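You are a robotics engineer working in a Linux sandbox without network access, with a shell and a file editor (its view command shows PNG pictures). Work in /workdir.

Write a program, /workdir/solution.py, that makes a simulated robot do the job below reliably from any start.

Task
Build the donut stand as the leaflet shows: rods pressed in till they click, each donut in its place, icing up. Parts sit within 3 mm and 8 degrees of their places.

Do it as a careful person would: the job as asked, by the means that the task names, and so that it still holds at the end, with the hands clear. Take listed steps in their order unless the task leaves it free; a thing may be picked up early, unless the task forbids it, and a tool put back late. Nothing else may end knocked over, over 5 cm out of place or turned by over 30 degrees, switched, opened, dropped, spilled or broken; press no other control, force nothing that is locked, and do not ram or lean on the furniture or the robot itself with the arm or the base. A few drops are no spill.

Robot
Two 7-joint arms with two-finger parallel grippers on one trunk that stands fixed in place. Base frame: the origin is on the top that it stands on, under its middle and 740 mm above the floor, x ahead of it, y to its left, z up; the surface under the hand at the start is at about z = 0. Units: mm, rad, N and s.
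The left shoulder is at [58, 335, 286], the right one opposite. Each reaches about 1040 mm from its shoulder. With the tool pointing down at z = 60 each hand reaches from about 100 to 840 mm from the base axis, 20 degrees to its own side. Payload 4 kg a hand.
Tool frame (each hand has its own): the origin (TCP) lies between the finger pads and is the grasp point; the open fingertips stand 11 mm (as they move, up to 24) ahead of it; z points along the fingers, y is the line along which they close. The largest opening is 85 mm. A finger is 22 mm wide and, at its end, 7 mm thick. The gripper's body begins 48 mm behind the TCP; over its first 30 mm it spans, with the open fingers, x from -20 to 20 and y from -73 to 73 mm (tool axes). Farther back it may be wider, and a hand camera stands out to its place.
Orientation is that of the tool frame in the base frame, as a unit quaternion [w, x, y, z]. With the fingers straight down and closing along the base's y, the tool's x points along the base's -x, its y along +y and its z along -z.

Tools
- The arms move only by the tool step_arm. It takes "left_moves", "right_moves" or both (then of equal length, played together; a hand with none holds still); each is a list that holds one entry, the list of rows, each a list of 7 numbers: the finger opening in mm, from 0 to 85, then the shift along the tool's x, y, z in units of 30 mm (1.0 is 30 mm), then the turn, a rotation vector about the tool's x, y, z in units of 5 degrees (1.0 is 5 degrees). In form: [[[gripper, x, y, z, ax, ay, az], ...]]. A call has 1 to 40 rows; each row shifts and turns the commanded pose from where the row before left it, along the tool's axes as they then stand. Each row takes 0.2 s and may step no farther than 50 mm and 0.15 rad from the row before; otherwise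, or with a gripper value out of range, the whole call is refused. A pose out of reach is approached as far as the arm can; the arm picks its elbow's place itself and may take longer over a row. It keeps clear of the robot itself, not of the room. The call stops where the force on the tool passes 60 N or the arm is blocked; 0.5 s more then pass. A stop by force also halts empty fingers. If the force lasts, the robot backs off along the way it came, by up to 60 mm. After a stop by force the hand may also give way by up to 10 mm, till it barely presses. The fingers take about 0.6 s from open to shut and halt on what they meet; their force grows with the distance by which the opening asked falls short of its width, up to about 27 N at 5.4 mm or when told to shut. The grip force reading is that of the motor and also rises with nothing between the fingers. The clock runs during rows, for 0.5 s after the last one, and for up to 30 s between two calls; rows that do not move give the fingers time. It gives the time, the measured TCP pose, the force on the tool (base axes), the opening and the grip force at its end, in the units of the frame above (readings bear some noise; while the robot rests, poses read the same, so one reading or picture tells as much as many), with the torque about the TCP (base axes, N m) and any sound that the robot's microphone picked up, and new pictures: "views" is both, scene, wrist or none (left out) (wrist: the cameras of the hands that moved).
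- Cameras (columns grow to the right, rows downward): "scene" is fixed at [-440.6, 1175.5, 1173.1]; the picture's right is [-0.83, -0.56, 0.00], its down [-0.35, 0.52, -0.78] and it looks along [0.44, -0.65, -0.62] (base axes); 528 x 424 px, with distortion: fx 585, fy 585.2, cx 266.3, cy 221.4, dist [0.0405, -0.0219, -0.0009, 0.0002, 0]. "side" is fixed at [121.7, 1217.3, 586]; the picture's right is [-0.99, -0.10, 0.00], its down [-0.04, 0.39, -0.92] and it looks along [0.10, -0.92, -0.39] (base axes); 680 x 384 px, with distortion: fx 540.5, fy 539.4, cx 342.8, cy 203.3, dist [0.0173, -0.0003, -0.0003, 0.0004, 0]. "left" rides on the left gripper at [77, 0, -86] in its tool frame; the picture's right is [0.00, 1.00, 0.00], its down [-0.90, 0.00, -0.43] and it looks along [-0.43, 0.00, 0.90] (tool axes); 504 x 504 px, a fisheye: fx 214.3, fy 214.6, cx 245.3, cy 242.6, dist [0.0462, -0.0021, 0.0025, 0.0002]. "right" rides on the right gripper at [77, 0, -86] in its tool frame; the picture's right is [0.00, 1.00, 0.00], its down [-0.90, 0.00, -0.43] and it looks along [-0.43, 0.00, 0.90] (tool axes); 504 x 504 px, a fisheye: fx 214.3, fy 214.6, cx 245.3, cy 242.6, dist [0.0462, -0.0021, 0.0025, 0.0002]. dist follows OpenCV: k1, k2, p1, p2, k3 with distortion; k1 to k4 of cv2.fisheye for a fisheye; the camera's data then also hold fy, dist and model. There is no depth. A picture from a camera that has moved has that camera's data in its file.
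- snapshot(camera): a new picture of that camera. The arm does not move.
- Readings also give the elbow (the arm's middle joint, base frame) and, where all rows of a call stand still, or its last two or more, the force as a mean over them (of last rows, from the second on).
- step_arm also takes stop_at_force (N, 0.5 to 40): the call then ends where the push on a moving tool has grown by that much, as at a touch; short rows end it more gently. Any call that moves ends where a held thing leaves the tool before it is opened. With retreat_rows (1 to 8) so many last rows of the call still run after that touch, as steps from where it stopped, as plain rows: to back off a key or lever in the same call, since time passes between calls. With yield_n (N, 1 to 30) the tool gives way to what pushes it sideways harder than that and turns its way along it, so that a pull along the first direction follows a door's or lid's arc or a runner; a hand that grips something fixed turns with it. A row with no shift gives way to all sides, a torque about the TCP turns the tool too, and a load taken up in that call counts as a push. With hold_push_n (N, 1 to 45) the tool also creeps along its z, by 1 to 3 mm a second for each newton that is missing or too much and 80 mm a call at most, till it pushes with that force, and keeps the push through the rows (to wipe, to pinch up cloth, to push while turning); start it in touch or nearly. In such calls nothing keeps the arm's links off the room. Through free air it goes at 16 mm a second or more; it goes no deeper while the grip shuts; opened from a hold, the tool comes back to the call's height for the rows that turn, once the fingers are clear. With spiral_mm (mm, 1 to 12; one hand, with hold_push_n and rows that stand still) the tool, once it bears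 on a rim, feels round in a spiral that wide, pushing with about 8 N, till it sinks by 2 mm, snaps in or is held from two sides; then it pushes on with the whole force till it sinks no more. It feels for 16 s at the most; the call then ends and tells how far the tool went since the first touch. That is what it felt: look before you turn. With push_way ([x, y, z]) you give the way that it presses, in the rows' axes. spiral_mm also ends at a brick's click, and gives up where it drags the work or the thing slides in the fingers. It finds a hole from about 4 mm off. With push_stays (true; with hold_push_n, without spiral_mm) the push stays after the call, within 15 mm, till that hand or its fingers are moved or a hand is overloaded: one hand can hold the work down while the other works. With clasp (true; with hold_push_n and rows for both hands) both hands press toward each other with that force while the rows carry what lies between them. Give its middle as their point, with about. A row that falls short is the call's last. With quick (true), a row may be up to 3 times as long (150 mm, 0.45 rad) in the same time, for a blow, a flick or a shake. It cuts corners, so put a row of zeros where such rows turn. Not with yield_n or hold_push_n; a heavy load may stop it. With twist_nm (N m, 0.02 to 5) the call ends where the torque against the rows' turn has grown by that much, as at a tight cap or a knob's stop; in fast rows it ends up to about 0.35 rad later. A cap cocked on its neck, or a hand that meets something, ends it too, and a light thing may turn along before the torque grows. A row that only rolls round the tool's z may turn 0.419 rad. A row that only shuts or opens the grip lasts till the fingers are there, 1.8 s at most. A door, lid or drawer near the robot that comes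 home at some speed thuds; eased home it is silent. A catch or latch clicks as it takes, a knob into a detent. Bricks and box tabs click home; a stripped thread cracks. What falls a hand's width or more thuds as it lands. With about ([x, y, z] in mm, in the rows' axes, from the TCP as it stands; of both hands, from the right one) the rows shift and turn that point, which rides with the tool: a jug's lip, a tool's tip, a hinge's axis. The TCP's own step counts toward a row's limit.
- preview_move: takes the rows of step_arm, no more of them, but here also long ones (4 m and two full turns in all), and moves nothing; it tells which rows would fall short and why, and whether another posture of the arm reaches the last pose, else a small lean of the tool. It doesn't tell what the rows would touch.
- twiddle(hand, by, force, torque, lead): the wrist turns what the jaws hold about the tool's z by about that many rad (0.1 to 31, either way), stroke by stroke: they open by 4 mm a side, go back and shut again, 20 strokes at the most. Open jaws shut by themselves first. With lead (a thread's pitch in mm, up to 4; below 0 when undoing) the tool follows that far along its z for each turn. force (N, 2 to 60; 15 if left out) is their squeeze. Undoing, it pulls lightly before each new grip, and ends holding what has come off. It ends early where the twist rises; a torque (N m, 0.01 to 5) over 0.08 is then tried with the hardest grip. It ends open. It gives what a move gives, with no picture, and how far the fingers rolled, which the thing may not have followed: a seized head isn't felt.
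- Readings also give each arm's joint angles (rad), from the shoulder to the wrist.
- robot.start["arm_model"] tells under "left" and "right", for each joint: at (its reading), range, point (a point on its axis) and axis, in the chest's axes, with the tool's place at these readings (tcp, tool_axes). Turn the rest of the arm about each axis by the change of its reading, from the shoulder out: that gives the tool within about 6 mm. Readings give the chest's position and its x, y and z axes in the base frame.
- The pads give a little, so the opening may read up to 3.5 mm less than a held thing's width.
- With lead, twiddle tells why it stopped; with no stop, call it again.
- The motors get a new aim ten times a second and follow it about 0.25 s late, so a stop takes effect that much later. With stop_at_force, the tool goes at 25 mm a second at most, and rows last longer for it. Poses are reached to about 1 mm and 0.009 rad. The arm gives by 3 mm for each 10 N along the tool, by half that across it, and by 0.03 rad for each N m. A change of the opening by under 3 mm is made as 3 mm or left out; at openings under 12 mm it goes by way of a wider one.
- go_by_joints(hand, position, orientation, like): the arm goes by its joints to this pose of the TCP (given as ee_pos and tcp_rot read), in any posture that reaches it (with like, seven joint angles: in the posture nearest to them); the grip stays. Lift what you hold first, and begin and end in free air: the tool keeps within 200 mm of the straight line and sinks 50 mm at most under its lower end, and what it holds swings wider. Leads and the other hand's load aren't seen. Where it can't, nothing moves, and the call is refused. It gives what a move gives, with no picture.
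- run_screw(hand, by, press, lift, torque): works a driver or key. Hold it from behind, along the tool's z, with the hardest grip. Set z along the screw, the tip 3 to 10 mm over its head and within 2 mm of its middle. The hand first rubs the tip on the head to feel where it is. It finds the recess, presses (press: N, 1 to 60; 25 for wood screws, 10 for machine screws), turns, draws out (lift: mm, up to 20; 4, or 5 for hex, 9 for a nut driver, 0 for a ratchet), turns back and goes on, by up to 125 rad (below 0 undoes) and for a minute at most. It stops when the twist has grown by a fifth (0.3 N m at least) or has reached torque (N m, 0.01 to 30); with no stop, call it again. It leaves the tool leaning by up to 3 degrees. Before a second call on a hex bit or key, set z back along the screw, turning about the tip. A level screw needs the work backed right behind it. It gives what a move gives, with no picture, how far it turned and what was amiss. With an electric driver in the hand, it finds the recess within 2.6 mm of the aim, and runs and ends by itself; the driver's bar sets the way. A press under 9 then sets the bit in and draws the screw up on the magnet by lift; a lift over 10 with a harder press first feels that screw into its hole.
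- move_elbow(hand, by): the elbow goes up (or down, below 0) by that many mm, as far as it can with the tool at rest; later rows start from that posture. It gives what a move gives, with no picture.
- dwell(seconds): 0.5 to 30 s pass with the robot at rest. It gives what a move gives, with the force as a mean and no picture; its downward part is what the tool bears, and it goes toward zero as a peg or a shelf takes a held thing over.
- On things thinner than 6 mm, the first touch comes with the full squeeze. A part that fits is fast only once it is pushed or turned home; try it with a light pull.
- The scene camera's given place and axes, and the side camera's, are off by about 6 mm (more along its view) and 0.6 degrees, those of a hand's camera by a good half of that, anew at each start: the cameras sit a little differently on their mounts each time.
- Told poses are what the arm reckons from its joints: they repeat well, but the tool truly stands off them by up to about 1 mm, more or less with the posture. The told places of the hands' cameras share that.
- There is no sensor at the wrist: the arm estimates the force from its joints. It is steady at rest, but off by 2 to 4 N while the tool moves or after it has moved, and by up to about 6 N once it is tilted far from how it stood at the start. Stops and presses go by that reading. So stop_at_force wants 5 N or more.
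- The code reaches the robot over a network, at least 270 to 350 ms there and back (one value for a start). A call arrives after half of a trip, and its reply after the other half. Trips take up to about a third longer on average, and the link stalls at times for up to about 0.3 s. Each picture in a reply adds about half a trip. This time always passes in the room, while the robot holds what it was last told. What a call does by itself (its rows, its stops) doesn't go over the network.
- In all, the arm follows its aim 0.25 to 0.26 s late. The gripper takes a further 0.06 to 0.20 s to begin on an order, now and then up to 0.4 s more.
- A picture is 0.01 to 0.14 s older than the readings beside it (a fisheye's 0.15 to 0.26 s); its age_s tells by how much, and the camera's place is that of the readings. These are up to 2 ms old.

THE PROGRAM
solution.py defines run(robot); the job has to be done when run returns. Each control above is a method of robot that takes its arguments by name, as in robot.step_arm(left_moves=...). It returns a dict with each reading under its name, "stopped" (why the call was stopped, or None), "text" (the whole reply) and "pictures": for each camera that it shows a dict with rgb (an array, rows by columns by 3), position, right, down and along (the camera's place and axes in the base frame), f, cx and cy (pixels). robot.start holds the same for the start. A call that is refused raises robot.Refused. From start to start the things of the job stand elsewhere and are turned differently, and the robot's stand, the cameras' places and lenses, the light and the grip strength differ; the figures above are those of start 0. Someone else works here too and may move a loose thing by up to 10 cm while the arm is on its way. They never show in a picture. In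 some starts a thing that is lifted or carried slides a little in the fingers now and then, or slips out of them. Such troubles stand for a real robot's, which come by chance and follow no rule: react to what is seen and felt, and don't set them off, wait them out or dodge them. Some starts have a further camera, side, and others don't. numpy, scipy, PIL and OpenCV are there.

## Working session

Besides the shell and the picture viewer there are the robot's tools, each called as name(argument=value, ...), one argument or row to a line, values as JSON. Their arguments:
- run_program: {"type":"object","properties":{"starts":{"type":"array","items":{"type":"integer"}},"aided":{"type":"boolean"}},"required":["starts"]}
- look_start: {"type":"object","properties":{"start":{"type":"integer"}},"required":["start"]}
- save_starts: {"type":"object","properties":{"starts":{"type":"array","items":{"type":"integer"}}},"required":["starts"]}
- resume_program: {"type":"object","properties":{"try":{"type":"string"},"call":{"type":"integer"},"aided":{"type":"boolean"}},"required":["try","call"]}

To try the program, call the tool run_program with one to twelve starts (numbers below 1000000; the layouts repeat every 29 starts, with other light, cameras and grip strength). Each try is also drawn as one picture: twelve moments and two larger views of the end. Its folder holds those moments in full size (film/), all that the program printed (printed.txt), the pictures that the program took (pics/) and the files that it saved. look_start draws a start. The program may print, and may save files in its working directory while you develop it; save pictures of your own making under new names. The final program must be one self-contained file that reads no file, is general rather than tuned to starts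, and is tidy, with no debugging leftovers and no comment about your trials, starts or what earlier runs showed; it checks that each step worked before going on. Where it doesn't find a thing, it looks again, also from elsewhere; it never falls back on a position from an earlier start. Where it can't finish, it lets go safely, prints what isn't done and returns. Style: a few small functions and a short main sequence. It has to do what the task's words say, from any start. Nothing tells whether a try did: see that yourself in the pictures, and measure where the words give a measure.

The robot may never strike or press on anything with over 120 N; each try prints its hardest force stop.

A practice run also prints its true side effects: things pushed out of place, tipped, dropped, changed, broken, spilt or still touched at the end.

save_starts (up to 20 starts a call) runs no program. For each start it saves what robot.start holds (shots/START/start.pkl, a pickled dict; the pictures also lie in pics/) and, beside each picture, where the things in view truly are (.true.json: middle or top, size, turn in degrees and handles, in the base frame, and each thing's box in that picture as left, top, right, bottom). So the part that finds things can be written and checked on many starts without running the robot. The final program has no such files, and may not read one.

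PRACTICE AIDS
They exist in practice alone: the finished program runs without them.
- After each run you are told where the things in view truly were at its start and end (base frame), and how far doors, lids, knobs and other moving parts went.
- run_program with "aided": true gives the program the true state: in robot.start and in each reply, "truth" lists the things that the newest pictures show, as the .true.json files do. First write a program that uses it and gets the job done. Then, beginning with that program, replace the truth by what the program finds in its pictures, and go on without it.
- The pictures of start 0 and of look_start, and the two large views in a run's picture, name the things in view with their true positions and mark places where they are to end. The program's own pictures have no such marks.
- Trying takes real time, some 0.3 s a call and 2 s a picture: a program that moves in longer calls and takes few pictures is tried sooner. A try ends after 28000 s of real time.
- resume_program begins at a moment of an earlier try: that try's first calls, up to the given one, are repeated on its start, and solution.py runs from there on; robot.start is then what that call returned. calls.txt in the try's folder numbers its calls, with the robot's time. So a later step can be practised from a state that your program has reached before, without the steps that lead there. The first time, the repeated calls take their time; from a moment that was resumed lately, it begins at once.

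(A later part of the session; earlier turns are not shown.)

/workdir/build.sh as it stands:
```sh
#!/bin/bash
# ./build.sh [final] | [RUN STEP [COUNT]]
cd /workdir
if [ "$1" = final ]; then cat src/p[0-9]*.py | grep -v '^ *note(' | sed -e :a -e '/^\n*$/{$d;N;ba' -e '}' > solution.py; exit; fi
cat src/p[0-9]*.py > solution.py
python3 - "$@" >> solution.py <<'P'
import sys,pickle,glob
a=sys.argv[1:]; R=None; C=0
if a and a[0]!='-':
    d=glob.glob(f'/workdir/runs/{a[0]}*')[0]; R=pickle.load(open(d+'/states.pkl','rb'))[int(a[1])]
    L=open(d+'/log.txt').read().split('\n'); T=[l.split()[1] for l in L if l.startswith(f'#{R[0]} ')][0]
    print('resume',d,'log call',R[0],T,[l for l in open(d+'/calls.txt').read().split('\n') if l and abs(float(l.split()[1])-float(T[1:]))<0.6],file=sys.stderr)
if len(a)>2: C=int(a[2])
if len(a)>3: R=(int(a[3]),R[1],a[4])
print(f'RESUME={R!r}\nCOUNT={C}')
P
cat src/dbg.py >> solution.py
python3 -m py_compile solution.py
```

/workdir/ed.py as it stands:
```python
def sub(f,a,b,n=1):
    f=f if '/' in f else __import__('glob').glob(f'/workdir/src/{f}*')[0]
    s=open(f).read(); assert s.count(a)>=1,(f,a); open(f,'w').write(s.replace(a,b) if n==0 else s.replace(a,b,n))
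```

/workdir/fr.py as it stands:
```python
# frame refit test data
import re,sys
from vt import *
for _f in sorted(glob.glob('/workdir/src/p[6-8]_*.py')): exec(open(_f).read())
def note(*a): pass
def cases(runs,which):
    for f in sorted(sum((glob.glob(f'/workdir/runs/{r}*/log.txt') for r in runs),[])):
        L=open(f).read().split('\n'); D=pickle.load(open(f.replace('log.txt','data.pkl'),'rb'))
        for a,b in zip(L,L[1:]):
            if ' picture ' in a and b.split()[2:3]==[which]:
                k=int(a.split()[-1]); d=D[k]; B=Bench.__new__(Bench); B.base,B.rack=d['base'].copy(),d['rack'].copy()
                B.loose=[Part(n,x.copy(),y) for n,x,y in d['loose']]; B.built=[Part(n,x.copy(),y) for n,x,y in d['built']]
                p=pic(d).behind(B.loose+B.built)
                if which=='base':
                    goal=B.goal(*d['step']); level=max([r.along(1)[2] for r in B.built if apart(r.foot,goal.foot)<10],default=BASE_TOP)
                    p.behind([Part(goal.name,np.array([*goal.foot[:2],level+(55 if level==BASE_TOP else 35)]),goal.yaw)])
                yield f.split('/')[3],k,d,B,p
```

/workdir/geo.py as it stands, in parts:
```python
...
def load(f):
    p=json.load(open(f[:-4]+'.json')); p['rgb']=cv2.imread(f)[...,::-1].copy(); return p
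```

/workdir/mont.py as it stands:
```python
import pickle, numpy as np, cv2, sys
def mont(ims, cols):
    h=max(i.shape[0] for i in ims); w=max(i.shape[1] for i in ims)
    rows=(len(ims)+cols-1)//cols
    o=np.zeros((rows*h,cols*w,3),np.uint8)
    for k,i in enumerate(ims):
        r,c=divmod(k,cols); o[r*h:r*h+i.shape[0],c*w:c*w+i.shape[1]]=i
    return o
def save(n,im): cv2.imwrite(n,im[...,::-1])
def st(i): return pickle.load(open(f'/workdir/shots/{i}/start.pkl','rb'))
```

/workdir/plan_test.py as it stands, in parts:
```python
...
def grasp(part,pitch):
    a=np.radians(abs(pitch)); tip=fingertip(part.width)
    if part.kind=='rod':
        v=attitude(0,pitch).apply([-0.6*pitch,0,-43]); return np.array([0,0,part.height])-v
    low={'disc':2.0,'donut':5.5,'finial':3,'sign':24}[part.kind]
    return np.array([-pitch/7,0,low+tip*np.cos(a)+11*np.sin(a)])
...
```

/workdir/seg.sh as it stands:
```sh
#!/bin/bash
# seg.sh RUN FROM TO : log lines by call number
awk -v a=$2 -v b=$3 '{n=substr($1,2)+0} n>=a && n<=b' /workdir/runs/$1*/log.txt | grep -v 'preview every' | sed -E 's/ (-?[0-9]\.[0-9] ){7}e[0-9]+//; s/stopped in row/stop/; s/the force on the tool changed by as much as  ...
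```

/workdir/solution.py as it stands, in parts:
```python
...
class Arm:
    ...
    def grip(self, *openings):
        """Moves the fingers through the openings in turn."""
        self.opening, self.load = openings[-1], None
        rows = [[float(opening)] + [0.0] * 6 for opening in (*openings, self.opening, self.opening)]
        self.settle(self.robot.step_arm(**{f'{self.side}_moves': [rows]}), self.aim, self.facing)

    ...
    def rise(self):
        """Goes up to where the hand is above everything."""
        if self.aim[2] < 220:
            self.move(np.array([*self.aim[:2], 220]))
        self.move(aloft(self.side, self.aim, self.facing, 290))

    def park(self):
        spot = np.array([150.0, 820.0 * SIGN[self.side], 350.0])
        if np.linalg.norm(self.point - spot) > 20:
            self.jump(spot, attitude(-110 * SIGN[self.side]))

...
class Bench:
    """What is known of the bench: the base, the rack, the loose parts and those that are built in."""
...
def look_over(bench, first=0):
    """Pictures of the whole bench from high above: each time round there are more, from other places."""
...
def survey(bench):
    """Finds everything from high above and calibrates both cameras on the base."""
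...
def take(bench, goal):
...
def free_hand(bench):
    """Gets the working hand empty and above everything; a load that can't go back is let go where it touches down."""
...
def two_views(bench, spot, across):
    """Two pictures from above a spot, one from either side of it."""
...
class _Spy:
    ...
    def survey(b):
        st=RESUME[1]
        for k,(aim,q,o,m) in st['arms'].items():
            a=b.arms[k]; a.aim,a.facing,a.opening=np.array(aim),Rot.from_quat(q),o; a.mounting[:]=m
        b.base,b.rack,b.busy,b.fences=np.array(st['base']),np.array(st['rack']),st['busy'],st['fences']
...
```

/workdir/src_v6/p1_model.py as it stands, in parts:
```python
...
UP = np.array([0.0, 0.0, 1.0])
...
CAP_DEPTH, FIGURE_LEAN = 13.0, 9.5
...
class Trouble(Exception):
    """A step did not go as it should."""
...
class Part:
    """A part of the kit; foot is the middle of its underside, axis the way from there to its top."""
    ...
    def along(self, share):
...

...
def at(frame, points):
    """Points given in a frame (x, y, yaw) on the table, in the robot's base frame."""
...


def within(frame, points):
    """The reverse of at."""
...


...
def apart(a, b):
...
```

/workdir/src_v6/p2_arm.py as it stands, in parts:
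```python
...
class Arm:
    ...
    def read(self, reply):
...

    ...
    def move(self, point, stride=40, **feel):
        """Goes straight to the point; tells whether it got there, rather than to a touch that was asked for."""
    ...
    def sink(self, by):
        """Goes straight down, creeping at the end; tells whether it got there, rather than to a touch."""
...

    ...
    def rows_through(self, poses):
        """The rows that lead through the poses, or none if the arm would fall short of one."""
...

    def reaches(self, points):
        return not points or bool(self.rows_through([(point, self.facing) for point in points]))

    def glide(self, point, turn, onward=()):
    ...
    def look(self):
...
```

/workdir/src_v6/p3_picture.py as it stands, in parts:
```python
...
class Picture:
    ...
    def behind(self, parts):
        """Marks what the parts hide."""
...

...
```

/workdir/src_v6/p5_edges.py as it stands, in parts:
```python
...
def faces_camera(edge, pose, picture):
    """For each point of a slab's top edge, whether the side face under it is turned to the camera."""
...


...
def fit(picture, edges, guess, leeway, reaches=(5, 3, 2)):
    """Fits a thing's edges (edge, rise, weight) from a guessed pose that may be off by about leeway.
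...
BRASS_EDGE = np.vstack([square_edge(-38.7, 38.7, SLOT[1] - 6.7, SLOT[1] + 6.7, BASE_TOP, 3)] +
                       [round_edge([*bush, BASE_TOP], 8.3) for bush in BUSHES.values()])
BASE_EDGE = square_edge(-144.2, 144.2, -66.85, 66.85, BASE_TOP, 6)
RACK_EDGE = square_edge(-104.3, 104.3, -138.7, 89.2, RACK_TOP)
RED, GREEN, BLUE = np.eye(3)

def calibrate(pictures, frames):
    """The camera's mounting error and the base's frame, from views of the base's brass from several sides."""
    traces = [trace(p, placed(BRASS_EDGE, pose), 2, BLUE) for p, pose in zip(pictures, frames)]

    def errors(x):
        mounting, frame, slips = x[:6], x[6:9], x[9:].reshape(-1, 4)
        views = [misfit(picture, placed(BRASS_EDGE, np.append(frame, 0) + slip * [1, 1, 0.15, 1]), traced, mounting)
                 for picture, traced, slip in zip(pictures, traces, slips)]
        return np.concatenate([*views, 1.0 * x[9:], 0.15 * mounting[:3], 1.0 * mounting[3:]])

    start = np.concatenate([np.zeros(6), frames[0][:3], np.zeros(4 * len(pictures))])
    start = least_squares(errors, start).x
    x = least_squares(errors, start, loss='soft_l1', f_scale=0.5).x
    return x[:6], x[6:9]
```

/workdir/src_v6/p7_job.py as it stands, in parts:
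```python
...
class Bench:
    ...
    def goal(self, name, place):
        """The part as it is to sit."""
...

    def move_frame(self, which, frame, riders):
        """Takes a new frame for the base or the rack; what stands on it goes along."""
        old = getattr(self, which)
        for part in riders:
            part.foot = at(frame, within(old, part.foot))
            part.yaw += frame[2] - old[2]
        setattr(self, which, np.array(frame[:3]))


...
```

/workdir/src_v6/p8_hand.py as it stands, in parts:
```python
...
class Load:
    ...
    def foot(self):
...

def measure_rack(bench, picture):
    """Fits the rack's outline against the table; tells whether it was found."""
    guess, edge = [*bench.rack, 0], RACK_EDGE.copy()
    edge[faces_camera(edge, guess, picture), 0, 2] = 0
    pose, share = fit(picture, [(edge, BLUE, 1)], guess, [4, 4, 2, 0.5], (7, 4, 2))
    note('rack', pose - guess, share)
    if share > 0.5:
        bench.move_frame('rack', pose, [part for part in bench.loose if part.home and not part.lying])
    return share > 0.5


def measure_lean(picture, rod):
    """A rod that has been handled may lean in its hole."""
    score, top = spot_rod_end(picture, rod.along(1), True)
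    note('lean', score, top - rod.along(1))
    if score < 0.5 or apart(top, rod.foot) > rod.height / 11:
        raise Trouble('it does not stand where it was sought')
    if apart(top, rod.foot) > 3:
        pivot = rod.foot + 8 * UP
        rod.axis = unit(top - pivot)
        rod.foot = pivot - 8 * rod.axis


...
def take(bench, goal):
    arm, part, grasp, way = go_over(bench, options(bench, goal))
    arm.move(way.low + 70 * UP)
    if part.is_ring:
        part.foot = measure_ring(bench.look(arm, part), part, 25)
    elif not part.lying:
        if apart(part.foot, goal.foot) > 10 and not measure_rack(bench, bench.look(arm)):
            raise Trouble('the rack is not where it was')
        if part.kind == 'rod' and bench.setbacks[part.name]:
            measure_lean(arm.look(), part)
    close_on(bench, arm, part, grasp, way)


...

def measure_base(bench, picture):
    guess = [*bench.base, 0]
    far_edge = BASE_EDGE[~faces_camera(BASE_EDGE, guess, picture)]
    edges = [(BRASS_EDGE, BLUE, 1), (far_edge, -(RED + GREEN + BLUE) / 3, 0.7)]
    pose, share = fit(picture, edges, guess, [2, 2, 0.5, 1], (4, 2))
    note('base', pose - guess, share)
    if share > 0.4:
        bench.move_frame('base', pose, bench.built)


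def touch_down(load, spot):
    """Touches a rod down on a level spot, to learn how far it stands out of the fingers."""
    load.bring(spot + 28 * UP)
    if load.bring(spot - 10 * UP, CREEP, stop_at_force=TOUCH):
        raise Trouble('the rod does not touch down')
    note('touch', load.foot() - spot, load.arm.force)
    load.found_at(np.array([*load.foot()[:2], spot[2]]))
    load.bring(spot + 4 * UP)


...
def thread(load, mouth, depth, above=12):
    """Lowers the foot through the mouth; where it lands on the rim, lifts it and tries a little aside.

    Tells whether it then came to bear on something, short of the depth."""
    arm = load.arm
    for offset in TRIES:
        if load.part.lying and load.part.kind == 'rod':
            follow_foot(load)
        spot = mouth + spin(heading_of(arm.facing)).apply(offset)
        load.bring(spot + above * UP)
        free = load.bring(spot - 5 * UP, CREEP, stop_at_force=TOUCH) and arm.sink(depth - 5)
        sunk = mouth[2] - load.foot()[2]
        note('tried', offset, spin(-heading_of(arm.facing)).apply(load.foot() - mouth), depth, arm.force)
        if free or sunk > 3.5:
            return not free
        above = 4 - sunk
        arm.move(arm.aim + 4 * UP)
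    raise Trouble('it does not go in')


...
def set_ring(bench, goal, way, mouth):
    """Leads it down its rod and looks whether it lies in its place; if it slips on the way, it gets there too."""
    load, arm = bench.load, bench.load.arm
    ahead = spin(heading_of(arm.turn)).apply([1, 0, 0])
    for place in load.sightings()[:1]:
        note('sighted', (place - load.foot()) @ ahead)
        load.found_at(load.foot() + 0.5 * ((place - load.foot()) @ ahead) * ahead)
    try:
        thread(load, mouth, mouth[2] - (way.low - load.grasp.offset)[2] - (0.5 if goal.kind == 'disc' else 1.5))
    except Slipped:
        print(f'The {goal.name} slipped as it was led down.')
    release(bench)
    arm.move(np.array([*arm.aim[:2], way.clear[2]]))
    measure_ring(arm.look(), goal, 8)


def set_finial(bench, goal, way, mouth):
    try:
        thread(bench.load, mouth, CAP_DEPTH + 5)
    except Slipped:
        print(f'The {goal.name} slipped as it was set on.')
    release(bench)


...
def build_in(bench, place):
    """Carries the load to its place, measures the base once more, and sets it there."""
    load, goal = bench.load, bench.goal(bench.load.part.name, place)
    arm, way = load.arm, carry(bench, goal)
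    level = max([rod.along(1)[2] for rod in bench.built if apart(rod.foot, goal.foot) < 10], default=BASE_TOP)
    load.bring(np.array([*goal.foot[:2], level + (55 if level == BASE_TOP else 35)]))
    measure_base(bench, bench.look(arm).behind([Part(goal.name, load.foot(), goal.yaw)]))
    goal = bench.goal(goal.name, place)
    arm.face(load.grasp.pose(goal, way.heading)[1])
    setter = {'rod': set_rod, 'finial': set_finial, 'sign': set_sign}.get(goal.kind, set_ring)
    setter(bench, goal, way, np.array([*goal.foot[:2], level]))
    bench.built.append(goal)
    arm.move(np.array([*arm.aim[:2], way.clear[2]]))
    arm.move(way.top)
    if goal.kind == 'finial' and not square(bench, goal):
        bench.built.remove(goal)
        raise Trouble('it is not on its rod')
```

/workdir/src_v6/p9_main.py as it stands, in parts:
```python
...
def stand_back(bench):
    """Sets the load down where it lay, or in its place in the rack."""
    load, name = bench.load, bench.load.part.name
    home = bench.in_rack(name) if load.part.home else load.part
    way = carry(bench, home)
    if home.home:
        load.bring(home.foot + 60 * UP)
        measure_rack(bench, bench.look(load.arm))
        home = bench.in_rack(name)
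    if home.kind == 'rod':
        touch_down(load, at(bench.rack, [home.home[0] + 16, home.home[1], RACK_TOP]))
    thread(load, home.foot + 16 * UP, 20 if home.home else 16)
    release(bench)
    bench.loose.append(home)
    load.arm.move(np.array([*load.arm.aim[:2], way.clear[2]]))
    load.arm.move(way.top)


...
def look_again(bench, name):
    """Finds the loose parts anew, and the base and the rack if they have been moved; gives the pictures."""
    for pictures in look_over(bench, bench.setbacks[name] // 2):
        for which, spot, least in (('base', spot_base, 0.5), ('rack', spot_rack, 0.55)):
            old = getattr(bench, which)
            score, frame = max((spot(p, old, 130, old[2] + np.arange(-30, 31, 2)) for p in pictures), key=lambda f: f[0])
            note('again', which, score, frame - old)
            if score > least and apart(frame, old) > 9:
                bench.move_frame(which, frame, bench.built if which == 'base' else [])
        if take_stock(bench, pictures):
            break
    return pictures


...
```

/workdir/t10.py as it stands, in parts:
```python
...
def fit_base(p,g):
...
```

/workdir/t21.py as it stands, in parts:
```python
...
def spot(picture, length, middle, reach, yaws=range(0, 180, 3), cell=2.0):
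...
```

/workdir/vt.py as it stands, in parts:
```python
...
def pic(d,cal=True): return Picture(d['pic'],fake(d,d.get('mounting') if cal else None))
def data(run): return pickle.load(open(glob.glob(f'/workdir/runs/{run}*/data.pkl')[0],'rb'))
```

View /workdir/v/a.png

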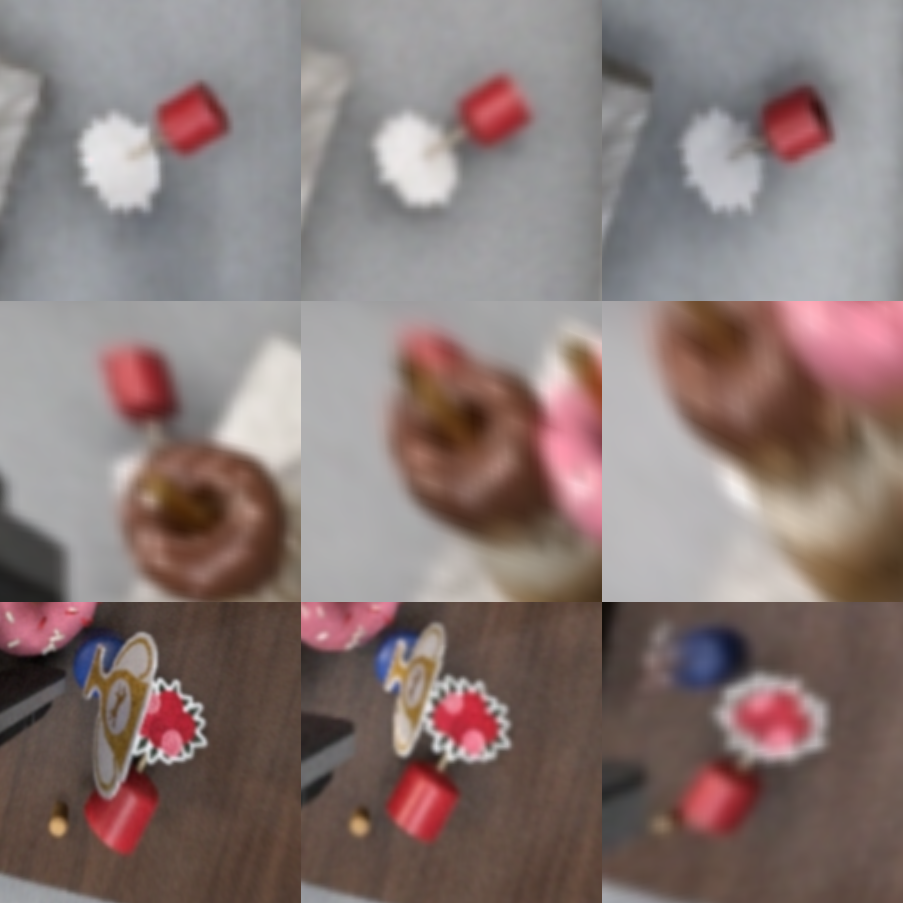

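```bash
cd /workdir && ./seg.sh 038_start21 222 236 150; python3 - <<'E'
import glob,re,collections
S=collections.defaultdict(list)
for f in sorted(glob.glob('/workdir/runs/03[08]*/log.txt')):
    for l in open(f):
        if ' take ' in l and l.split()[5]!='3': name=l.split()[4] if 'rod' in l else l.split()[3]
        if ' tried ' in l:
            m=re.findall(r'-?\d+\.\d+',l); z,depth=float(m[5]),float(m[6])
            kind={'rose':'fin','trophy':'fin','horseshoe':'fin','strawberry':'donut','vanilla':'donut','chocolate':'donut'}.get(name,name)
            S[kind].append((round(-z,1),round(depth+z),f.split('/')[3][9:]+l.split()[0]))
for k,v in S.items():
    if k in('donut','disc'): print(k,len(v),[x for x in v if x[1]>3])
    else: print(k,sorted(x[0] for x in v))
E
```

```text
#222 t495  . go_b r 286.0 45.1 244.5 F -0.2 2.5 0.2 w 53.20 34.60 
#224 t497  . step r 286.6 44.7 199.0 F 0.5 2.0 0.2 w 53.20 34.30 
#225 t498  . step r 286.8 44.0 219.6 F 0.7 1.2 -0.7 w 53.20 34.80 
#226 t498 picture 30
#226 t498 base [0.32 -0.54 0.06 0.64] 0.90
#227 t500  . step r 286.5 43.9 219.8 F 0.9 1.3 -0.5 w 53.20 34.70 
#228 t501  . step r 286.9 43.9 197.1 F 0.0 3.3 -0.5 w 53.20 34.20 
#229 t505  . step r 287.9 44.0 180.5 F 1.7 1.3 0.9 w 53.20 35.10 
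#230 t508  . step r 288.0 44.2 137.1 F 0.4 0.6 -1.5 w 53.20 34.40 stop 5: force
#230 t508 tried [0.00 0.00 0.00] [-0.93 -0.57 -47.58] 132.00 [0.40 0.60 -1.50]
#231 t510  . step r 287.0 44.6 137.6 F -0.4 1.5 -1.1 w 69.20 0.20 heard: thud
#232 t511  . step r 287.4 44.2 152.6 F 0.7 1.5 -0.6 w 69.20 0.10 
#233 t513  . step r 287.1 44.8 199.8 F 0.4 2.0 -1.3 w 69.20 0.10 
#234 t513 picture 31
#234 t513 ring 0.66 [0.00 0.00 0.00] [0.29 -0.22 -2.33] 0.92
#235 t514  . step r 286.7 44.6 199.7 F 0.2 0.9 -1.3 w 69.20 0.10 
#236 t516  . step r 286.2 44.3 244.6 F 2.3 1.7 0.6 w 69.20 0.10 
#236 t516 STEP 5 disc right
#236 t516 take disc right -36 56 340 0.44
rod [-0.0, 0.1, 0.1, 0.2, 0.2, 0.3, 0.7, 1.0, 1.0, 1.1, 1.1, 11.4, 14.6, 14.6, 14.6, 14.6, 14.7, 14.7, 14.7, 14.7, 14.7, 14.7, 14.7, 14.7, 14.8, 14.8, 14.8, 14.8, 14.8, 14.8, 14.8, 14.8, 14.8, 14.8, 14.8, 14.8, 14.8, 14.8, 14.8, 14.9, 14.9, 15.0, 15.9, 16.0, 16.0, 16.1, 16.1, 16.8]
disc 66 [(65.0, 44, '0#212'), (2.8, 107, '19#195'), (2.4, 107, '19#199'), (1.2, 108, '19#202'), (1.0, 109, '20#193'), (1.8, 108, '20#196'), (0.8, 109, '20#199'), (1.1, 108, '20#202'), (-0.0, 110, '20#205'), (47.6, 84, '21#230'), (30.9, 53, '21#261'), (0.8, 131, '22#238'), (1.0, 131, '22#241'), (-0.6, 133, '22#244'), (2.0, 130, '22#247'), (1.2, 131, '22#250'), (-0.3, 132, '22#253'), (0.1, 132, '22#256'), (-1.2, 133, '22#259'), (32.8, 51, '22#295'), (1.6, 130, '23#233'), (34.0, 49, '25#261'), (54.3, 55, '26#196'), (54.8, 77, '26#230'), (0.5, 83, '26#262'), (1.3, 82, '26#265'), (1.2, 82, '26#268'), (0.7, 83, '26#271'), (-0.6, 84, '26#274'), (92.9, 17, '27#197'), (-1.1, 111, '8#199'), (-1.1, 111, '8#202'), (-1.1, 111, '8#205'), (-0.5, 110, '8#208'), (3.2, 106, '8#212'), (2.4, 107, '8#216'), (3.5, 106, '8#220'), (2.5, 107, '8#224'), (3.7, 106, '8#227')]
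donut 98 []
fin [-1.6, -1.2, -1.2, -1.1, -1.1, -1.0, -0.9, -0.9, -0.8, -0.7, -0.6, -0.5, -0.2, 0.2, 0.2, 0.9, 1.2, 1.4, 1.5, 1.5, 1.5, 1.7, 1.7, 1.7, 1.8, 1.8, 2.0, 2.3, 2.5, 2.6, 2.8, 5.4, 11.0, 11.6, 12.4, 12.4, 12.6, 12.7, 12.8, 12.8, 12.9, 13.0, 13.0, 13.0, 13.0, 13.0, 13.1, 13.1, 13.1, 13.1, 13.1, 13.1, 13.1, 13.2, 13.2, 13.2, 13.3, 16.1]
sign [-0.0, 0.1, 1.0, 12.5, 15.6, 15.7, 15.8, 15.9, 15.9, 16.1, 16.2, 16.3]
```

```bash
cd /workdir && for s in 12 20 21 24 25 27; do python3 - <<E
from vt import *
D=data('038_start$s'); print($s,[(k,d['step'][0]) for k,d in enumerate(D) if d['step'] and d['step'][0] in('sign','horseshoe','trophy','rose')])
E
done; grep 'take sign' runs/038*/log.txt
```

```text
12 [(86, 'rose'), (87, 'rose'), (88, 'horseshoe'), (89, 'horseshoe'), (90, 'trophy'), (91, 'trophy'), (92, 'sign'), (93, 'sign')]
20 [(93, 'rose'), (94, 'rose'), (95, 'horseshoe'), (96, 'horseshoe'), (97, 'trophy'), (98, 'trophy'), (99, 'sign'), (100, 'sign')]
21 [(81, 'rose'), (82, 'rose'), (83, 'horseshoe'), (84, 'horseshoe'), (85, 'trophy'), (86, 'trophy'), (87, 'sign'), (88, 'sign')]
24 [(87, 'rose'), (88, 'rose'), (89, 'horseshoe'), (90, 'horseshoe'), (91, 'trophy'), (92, 'trophy'), (93, 'sign'), (94, 'sign')]
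25 [(81, 'rose'), (82, 'rose'), (83, 'horseshoe'), (84, 'horseshoe'), (85, 'trophy'), (86, 'trophy'), (87, 'sign'), (88, 'sign')]
27 [(86, 'rose'), (87, 'rose'), (88, 'horseshoe'), (89, 'horseshoe'), (90, 'trophy'), (91, 'trophy'), (92, 'sign'), (93, 'sign'), (94, 'sign'), (95, 'sign'), (96, 'sign'), (97, 'sign'), (98, 'sign')]
runs/038_start12/log.txt:#763 t1547 take sign right 14 6 0 0.54
runs/038_start20/log.txt:#795 t1548 take sign right 14 6 180 0.48
runs/038_start21/log.txt:#706 t1344 take sign right -20 6 180 0.46
runs/038_start24/log.txt:#766 t1405 take sign left 14 6 0 0.57
runs/038_start25/log.txt:#713 t1382 take sign left 20 6 0 0.94
runs/038_start27/log.txt:#730 t1288 take sign left 20 6 0 0.83
runs/038_start27/log.txt:#773 t1378 take sign left 14 6 0 0.86
```

```bash
cd /workdir && python3 - <<'E'
from vt import *
from PIL import Image
ims=[]
for run,k in (('038_start12',92),('038_start12',93),('038_start21',87),('038_start21',88),('038_start24',93),('038_start24',94)):
    d=data(run)[k]; ims.append(d['pic']['rgb'][30:400,60:430])
Image.fromarray(mont(ims,3)).save('v/a.png')
E
```

```text
(no output)
```

View /workdir/v/a.png

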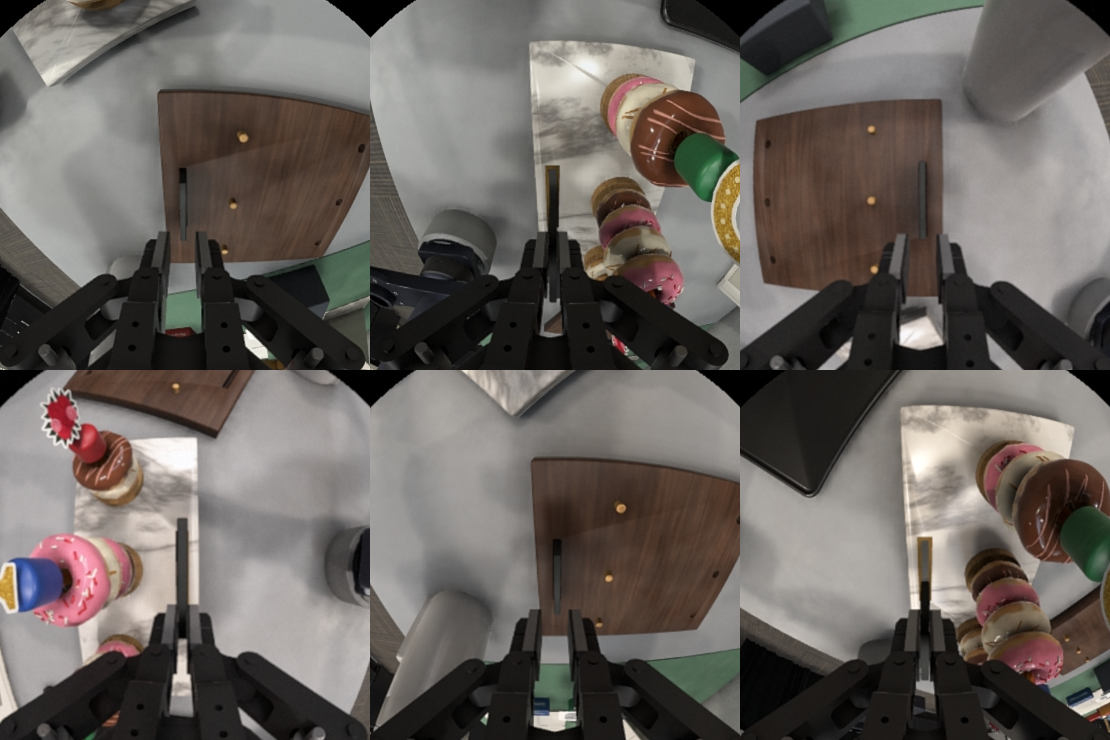

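```bash
cd /workdir && python3 - <<'E'
from ed import sub
sub('p5','''def calibrate(pictures, frames):''','''def fit_base(picture, guess):
    far_edge = BASE_EDGE[~faces_camera(BASE_EDGE, guess, picture)]
    edges = [(BRASS_EDGE, BLUE, 1), (far_edge, -(RED + GREEN + BLUE) / 3, 0.7)]
    return fit(picture, edges, guess, [2, 2, 0.5, 1], (4, 2))


def fit_rack(picture, guess):
    edge = RACK_EDGE.copy()
    edge[faces_camera(edge, guess, picture), 0, 2] = 0
    return fit(picture, [(edge, BLUE, 1)], guess, [4, 4, 2, 0.5], (7, 4, 2))


def locate(picture, frame, fit_slab, spot_slab):
    """A slab's frame and the share of its edge that was found; if much is missed, it is sought round about."""
    pose, share = fit_slab(picture, [*frame, 0])
    if share < 0.85:
        rough = spot_slab(picture, frame, 110, frame[2] + np.arange(-30, 31, 3))[1]
        shifts = itertools.product((0, -9, 9), (0, -9, 9), (0, -4, 4))
        best, most = max((fit_slab(picture, [*(start + shift), 0]) for shift in shifts for start in (frame, rough)),
                         key=lambda found: found[1])
        if most > max(0.6, share + 0.1):
            pose, share = fit_slab(picture, [*best[:3], 0])
    return pose[:3], share


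def calibrate(pictures, frames):''')
sub('p7','''    def move_frame(self, which, frame, riders):
        """Takes a new frame for the base or the rack; what stands on it goes along."""
        old = getattr(self, which)
        for part in riders:
            part.foot = at(frame, within(old, part.foot))
            part.yaw += frame[2] - old[2]
        setattr(self, which, np.array(frame[:3]))
''','''    def measure(self, which, picture, least=0.0):
        """Measures the base or the rack anew, with what stands on it; tells whether it was found.

        A shift of less than the least is put down to the picture."""
        old, in_rack = getattr(self, which), [part for part in self.loose if part.home and not part.lying]
        riders, *ways = (self.built, fit_base, spot_base) if which == 'base' else (in_rack, fit_rack, spot_rack)
        frame, share = locate(picture, old, *ways)
        note(which, frame - old, share)
        if share > 0.45 and apart(frame, old) >= least:
            for part in riders:
                part.foot, part.yaw = at(frame, within(old, part.foot)), part.yaw + frame[2] - old[2]
            setattr(self, which, frame)
        return share > 0.45
''')
import re
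s=open('src/p8_hand.py').read()
a=s.index('def measure_rack('); b=s.index('def measure_lean('); s=s[:a]+s[b:]
a=s.index('def measure_base('); b=s.index('def touch_down('); s=s[:a]+s[b:]
s=s.replace("measure_rack(bench, bench.look(arm))","bench.measure('rack', bench.look(arm))")
s=s.replace("measure_base(bench, bench.look(arm).behind(","bench.measure('base', bench.look(arm).behind(")
open('src/p8_hand.py','w').write(s)
sub('p9',"measure_rack(bench, bench.look(load.arm))","bench.measure('rack', bench.look(load.arm))")
sub('p9','''        for which, spot, least in (('base', spot_base, 0.5), ('rack', spot_rack, 0.55)):
            old = getattr(bench, which)
            score, frame = max((spot(p, old, 130, old[2] + np.arange(-30, 31, 2)) for p in pictures), key=lambda f: f[0])
            note('again', which, score, frame - old)
            if score > least and apart(frame, old) > 9:
                bench.move_frame(which, frame, bench.built if which == 'base' else [])
''','''        for which, frame in (('base', bench.base), ('rack', bench.rack)):
            bench.measure(which, min(pictures, key=lambda picture: apart(picture.pose()[0], frame)), least=5)
''')
sub('p9',"thread(load, home.foot + 16 * UP, 20 if home.home else 16)","thread(load, home.foot + 12 * UP, 17 if home.home else 12, above=16)")
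sub('p8','''        if free or sunk > 3.5:
            return not free
''','''        if free or sunk > 6:
            return not free
''')
sub('p8','''    try:
        thread(load, mouth, mouth[2] - (way.low - load.grasp.offset)[2] - (0.5 if goal.kind == 'disc' else 1.5))
    except Slipped:''','''    level = (way.low - load.grasp.offset)[2] + (0.5 if goal.kind == 'disc' else 1.5)
    try:
        thread(load, mouth, mouth[2] - level)
        for _ in range(3):
            if load.foot()[2] > level + 4:
                note('bound', load.foot()[2] - level, arm.force)
                arm.sink(arm.aim[2] - arm.point[2] + load.foot()[2] - level)
    except Slipped:''')
sub('p8','''    try:
        thread(bench.load, mouth, CAP_DEPTH + 5)
    except Slipped:''','''    try:
        if not thread(bench.load, mouth, CAP_DEPTH + 5):
            raise Trouble('it does not come to rest on its rod')
    except Slipped:''')
sub('p8','''    arm.move(np.array([*arm.aim[:2], way.clear[2]]))
    arm.move(way.top)
    if goal.kind == 'finial' and''','''    arm.move(np.array([*arm.aim[:2], way.clear[2]]))
    if goal.kind == 'rod':
        bench.measure('base', bench.look(arm), least=2)
    arm.move(way.top)
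    if goal.kind == 'finial' and''')
sub('p2','''        return not points or bool(self.rows_through([(point, self.facing) for point in points]))
''','''        way = [point for start, end in itertools.pairwise([self.aim, *points])
               for point in np.linspace(start, end, int(np.linalg.norm(end - start) / 30) + 2)[1:]]
        return not way or bool(self.rows_through([(point, self.facing) for point in way]))
''')
E
grep -n "move_frame\|measure_rack\|measure_base" src/*.py; cat > t11.py <<'E'
from fr import *
# high pictures: false moves?
R=collections.defaultdict(list)
for f in sorted(glob.glob('runs/038*/data.pkl')):
    D=pickle.load(open(f,'rb')); groups=[]
    hi=[k for k,d in enumerate(D) if abs(d['point'][2]-330)<2 and d['step']]
    for i in range(0,min(len(hi),9),3):
        ks=hi[i:i+3]; d=D[ks[0]]; built=[Part(n,x.copy(),y) for n,x,y in d['built']]
        ps=[pic(D[k]).behind(built) for k in ks]
        for which,ways in (('base',(fit_base,spot_base)),('rack',(fit_rack,spot_rack))):
            old=d[which]; p=min(ps,key=lambda p:apart(p.pose()[0],old)); fr,s=locate(p,old,*ways)
            print(f[5:-9],ks[0],which,(fr-old).round(1),round(s,2),end='  ')
        print()
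E
timeout 500 python3 t11.py
```

```text
038_start12 30 base [3.9 0.  0.2] 0.96  038_start12 30 rack [ 2.3  0.3 -0. ] 1.0  
038_start20 47 base [ 1.7  1.5 -0. ] 0.96  038_start20 47 rack [ 2.4 -0.3 -0. ] 1.0  
038_start20 85 base [ 1.9  1.9 -0. ] 1.0  038_start20 85 rack [ 2.6 -0.1  0. ] 1.0  
038_start22 48 base [ 1.5 -0.1 -0.2] 1.0  038_start22 48 rack [1.6 1.  0.1] 1.0  
038_start22 88 base [0.3 1.6 0.1] 1.0  038_start22 88 rack [-1.7 -8.4  0.4] 1.0  
038_start22 92 base [-1.1  1.3  0.2] 0.93  038_start22 92 rack [0.4 1.6 0.2] 1.0  
038_start23 56 base [-0.3 -0.   0.3] 0.92  038_start23 56 rack [1.6 0.5 0. ] 1.0  
038_start23 87 base [-0.1  1.4  0. ] 0.98  038_start23 87 rack [0.9 1.  0. ] 1.0  
038_start23 90 base [ 0.5  3.2 -0. ] 0.91  038_start23 90 rack [0.1 0.7 0. ] 0.99  
038_start24 69 base [-0.8  3.  -0.1] 0.99  038_start24 69 rack [ 2.8 -0.   0.1] 0.94  
038_start26 82 base [-1.   2.3  0.1] 0.9  038_start26 82 rack [0.3 3.1 0.1] 1.0  
038_start26 87 base [2.1 1.8 0. ] 0.95  038_start26 87 rack [ -0.2 -10.8  -0.1] 1.0  
038_start26 91 base [2.  2.1 0. ] 0.96  038_start26 91 rack [  0.  -10.9  -0.2] 1.0  
038_start27 30 base [-2.2  1.6  0.1] 0.95  038_start27 30 rack [1.5 0.2 0. ] 0.96  
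038_start27 94 base [-0.3  0.3  0.1] 0.95  038_start27 94 rack [ 3.8 -0.3  0.1] 1.0  
038_start8 28 base [-5.3  0.9  2.3] 0.95  038_start8 28 rack [ 0.8  1.2 -0. ] 0.95  
038_start8 39 base [-0.7  1.6  0.1] 0.95  038_start8 39 rack [0.6 1.8 0.1] 1.0  
038_start8 43 base [-1.   1.6  0.1] 0.96  038_start8 43 rack [0.3 1.6 0.1] 1.0  
```

```bash
cd /workdir && cat > exp_drop.py <<'E'

def _exp(robot):
    b=Bench(robot); survey(b); rng=np.random.default_rng(int(abs(b.base[0]*1000)))
    for name in ('rose','horseshoe','trophy','sign'):
        _S['step']=(name,'drop'); note('STEP',0,name)
        try:
            g=b.in_rack(name); g.foot=g.foot+[0,0,0]; g2=Part(name,g.foot+[0,11,0],g.yaw)
            take(b,g2); arm=b.load.arm
            s=rng.uniform(0.3,0.75); spot=np.array([*(arm.aim[:2]*(1-s)+s*b.base[:2]+rng.uniform(-30,30,2)),arm.aim[2]])
            try: arm.move(spot)
            except Trouble as t: note('TROUBLE',t)
            where=arm.point.copy(); arm.grip(arm.width+8); b.load=None; arm.rise()
            k0=len(_DATA); pictures=next(look_over(b))
            T=[t for d in _DATA[k0:] for t in d['truth'] or [] if name in t['name']]
            mid=np.array([*(T[-1]['centre'][:2] if T else where[:2]),14.0]); note('fell',where,T[-1:] and str(T[-1]))
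            two_views(b,mid,np.array([0,1.0,0]))
        except Trouble as t: note('TROUBLE',t); free_hand(b)
    for a in b.arms.values(): a.park()
_run=_exp
E
./build.sh - 0 0 && cat exp_drop.py >> solution.py && python3 -m py_compile solution.py && echo ok
```

```text
ok
```

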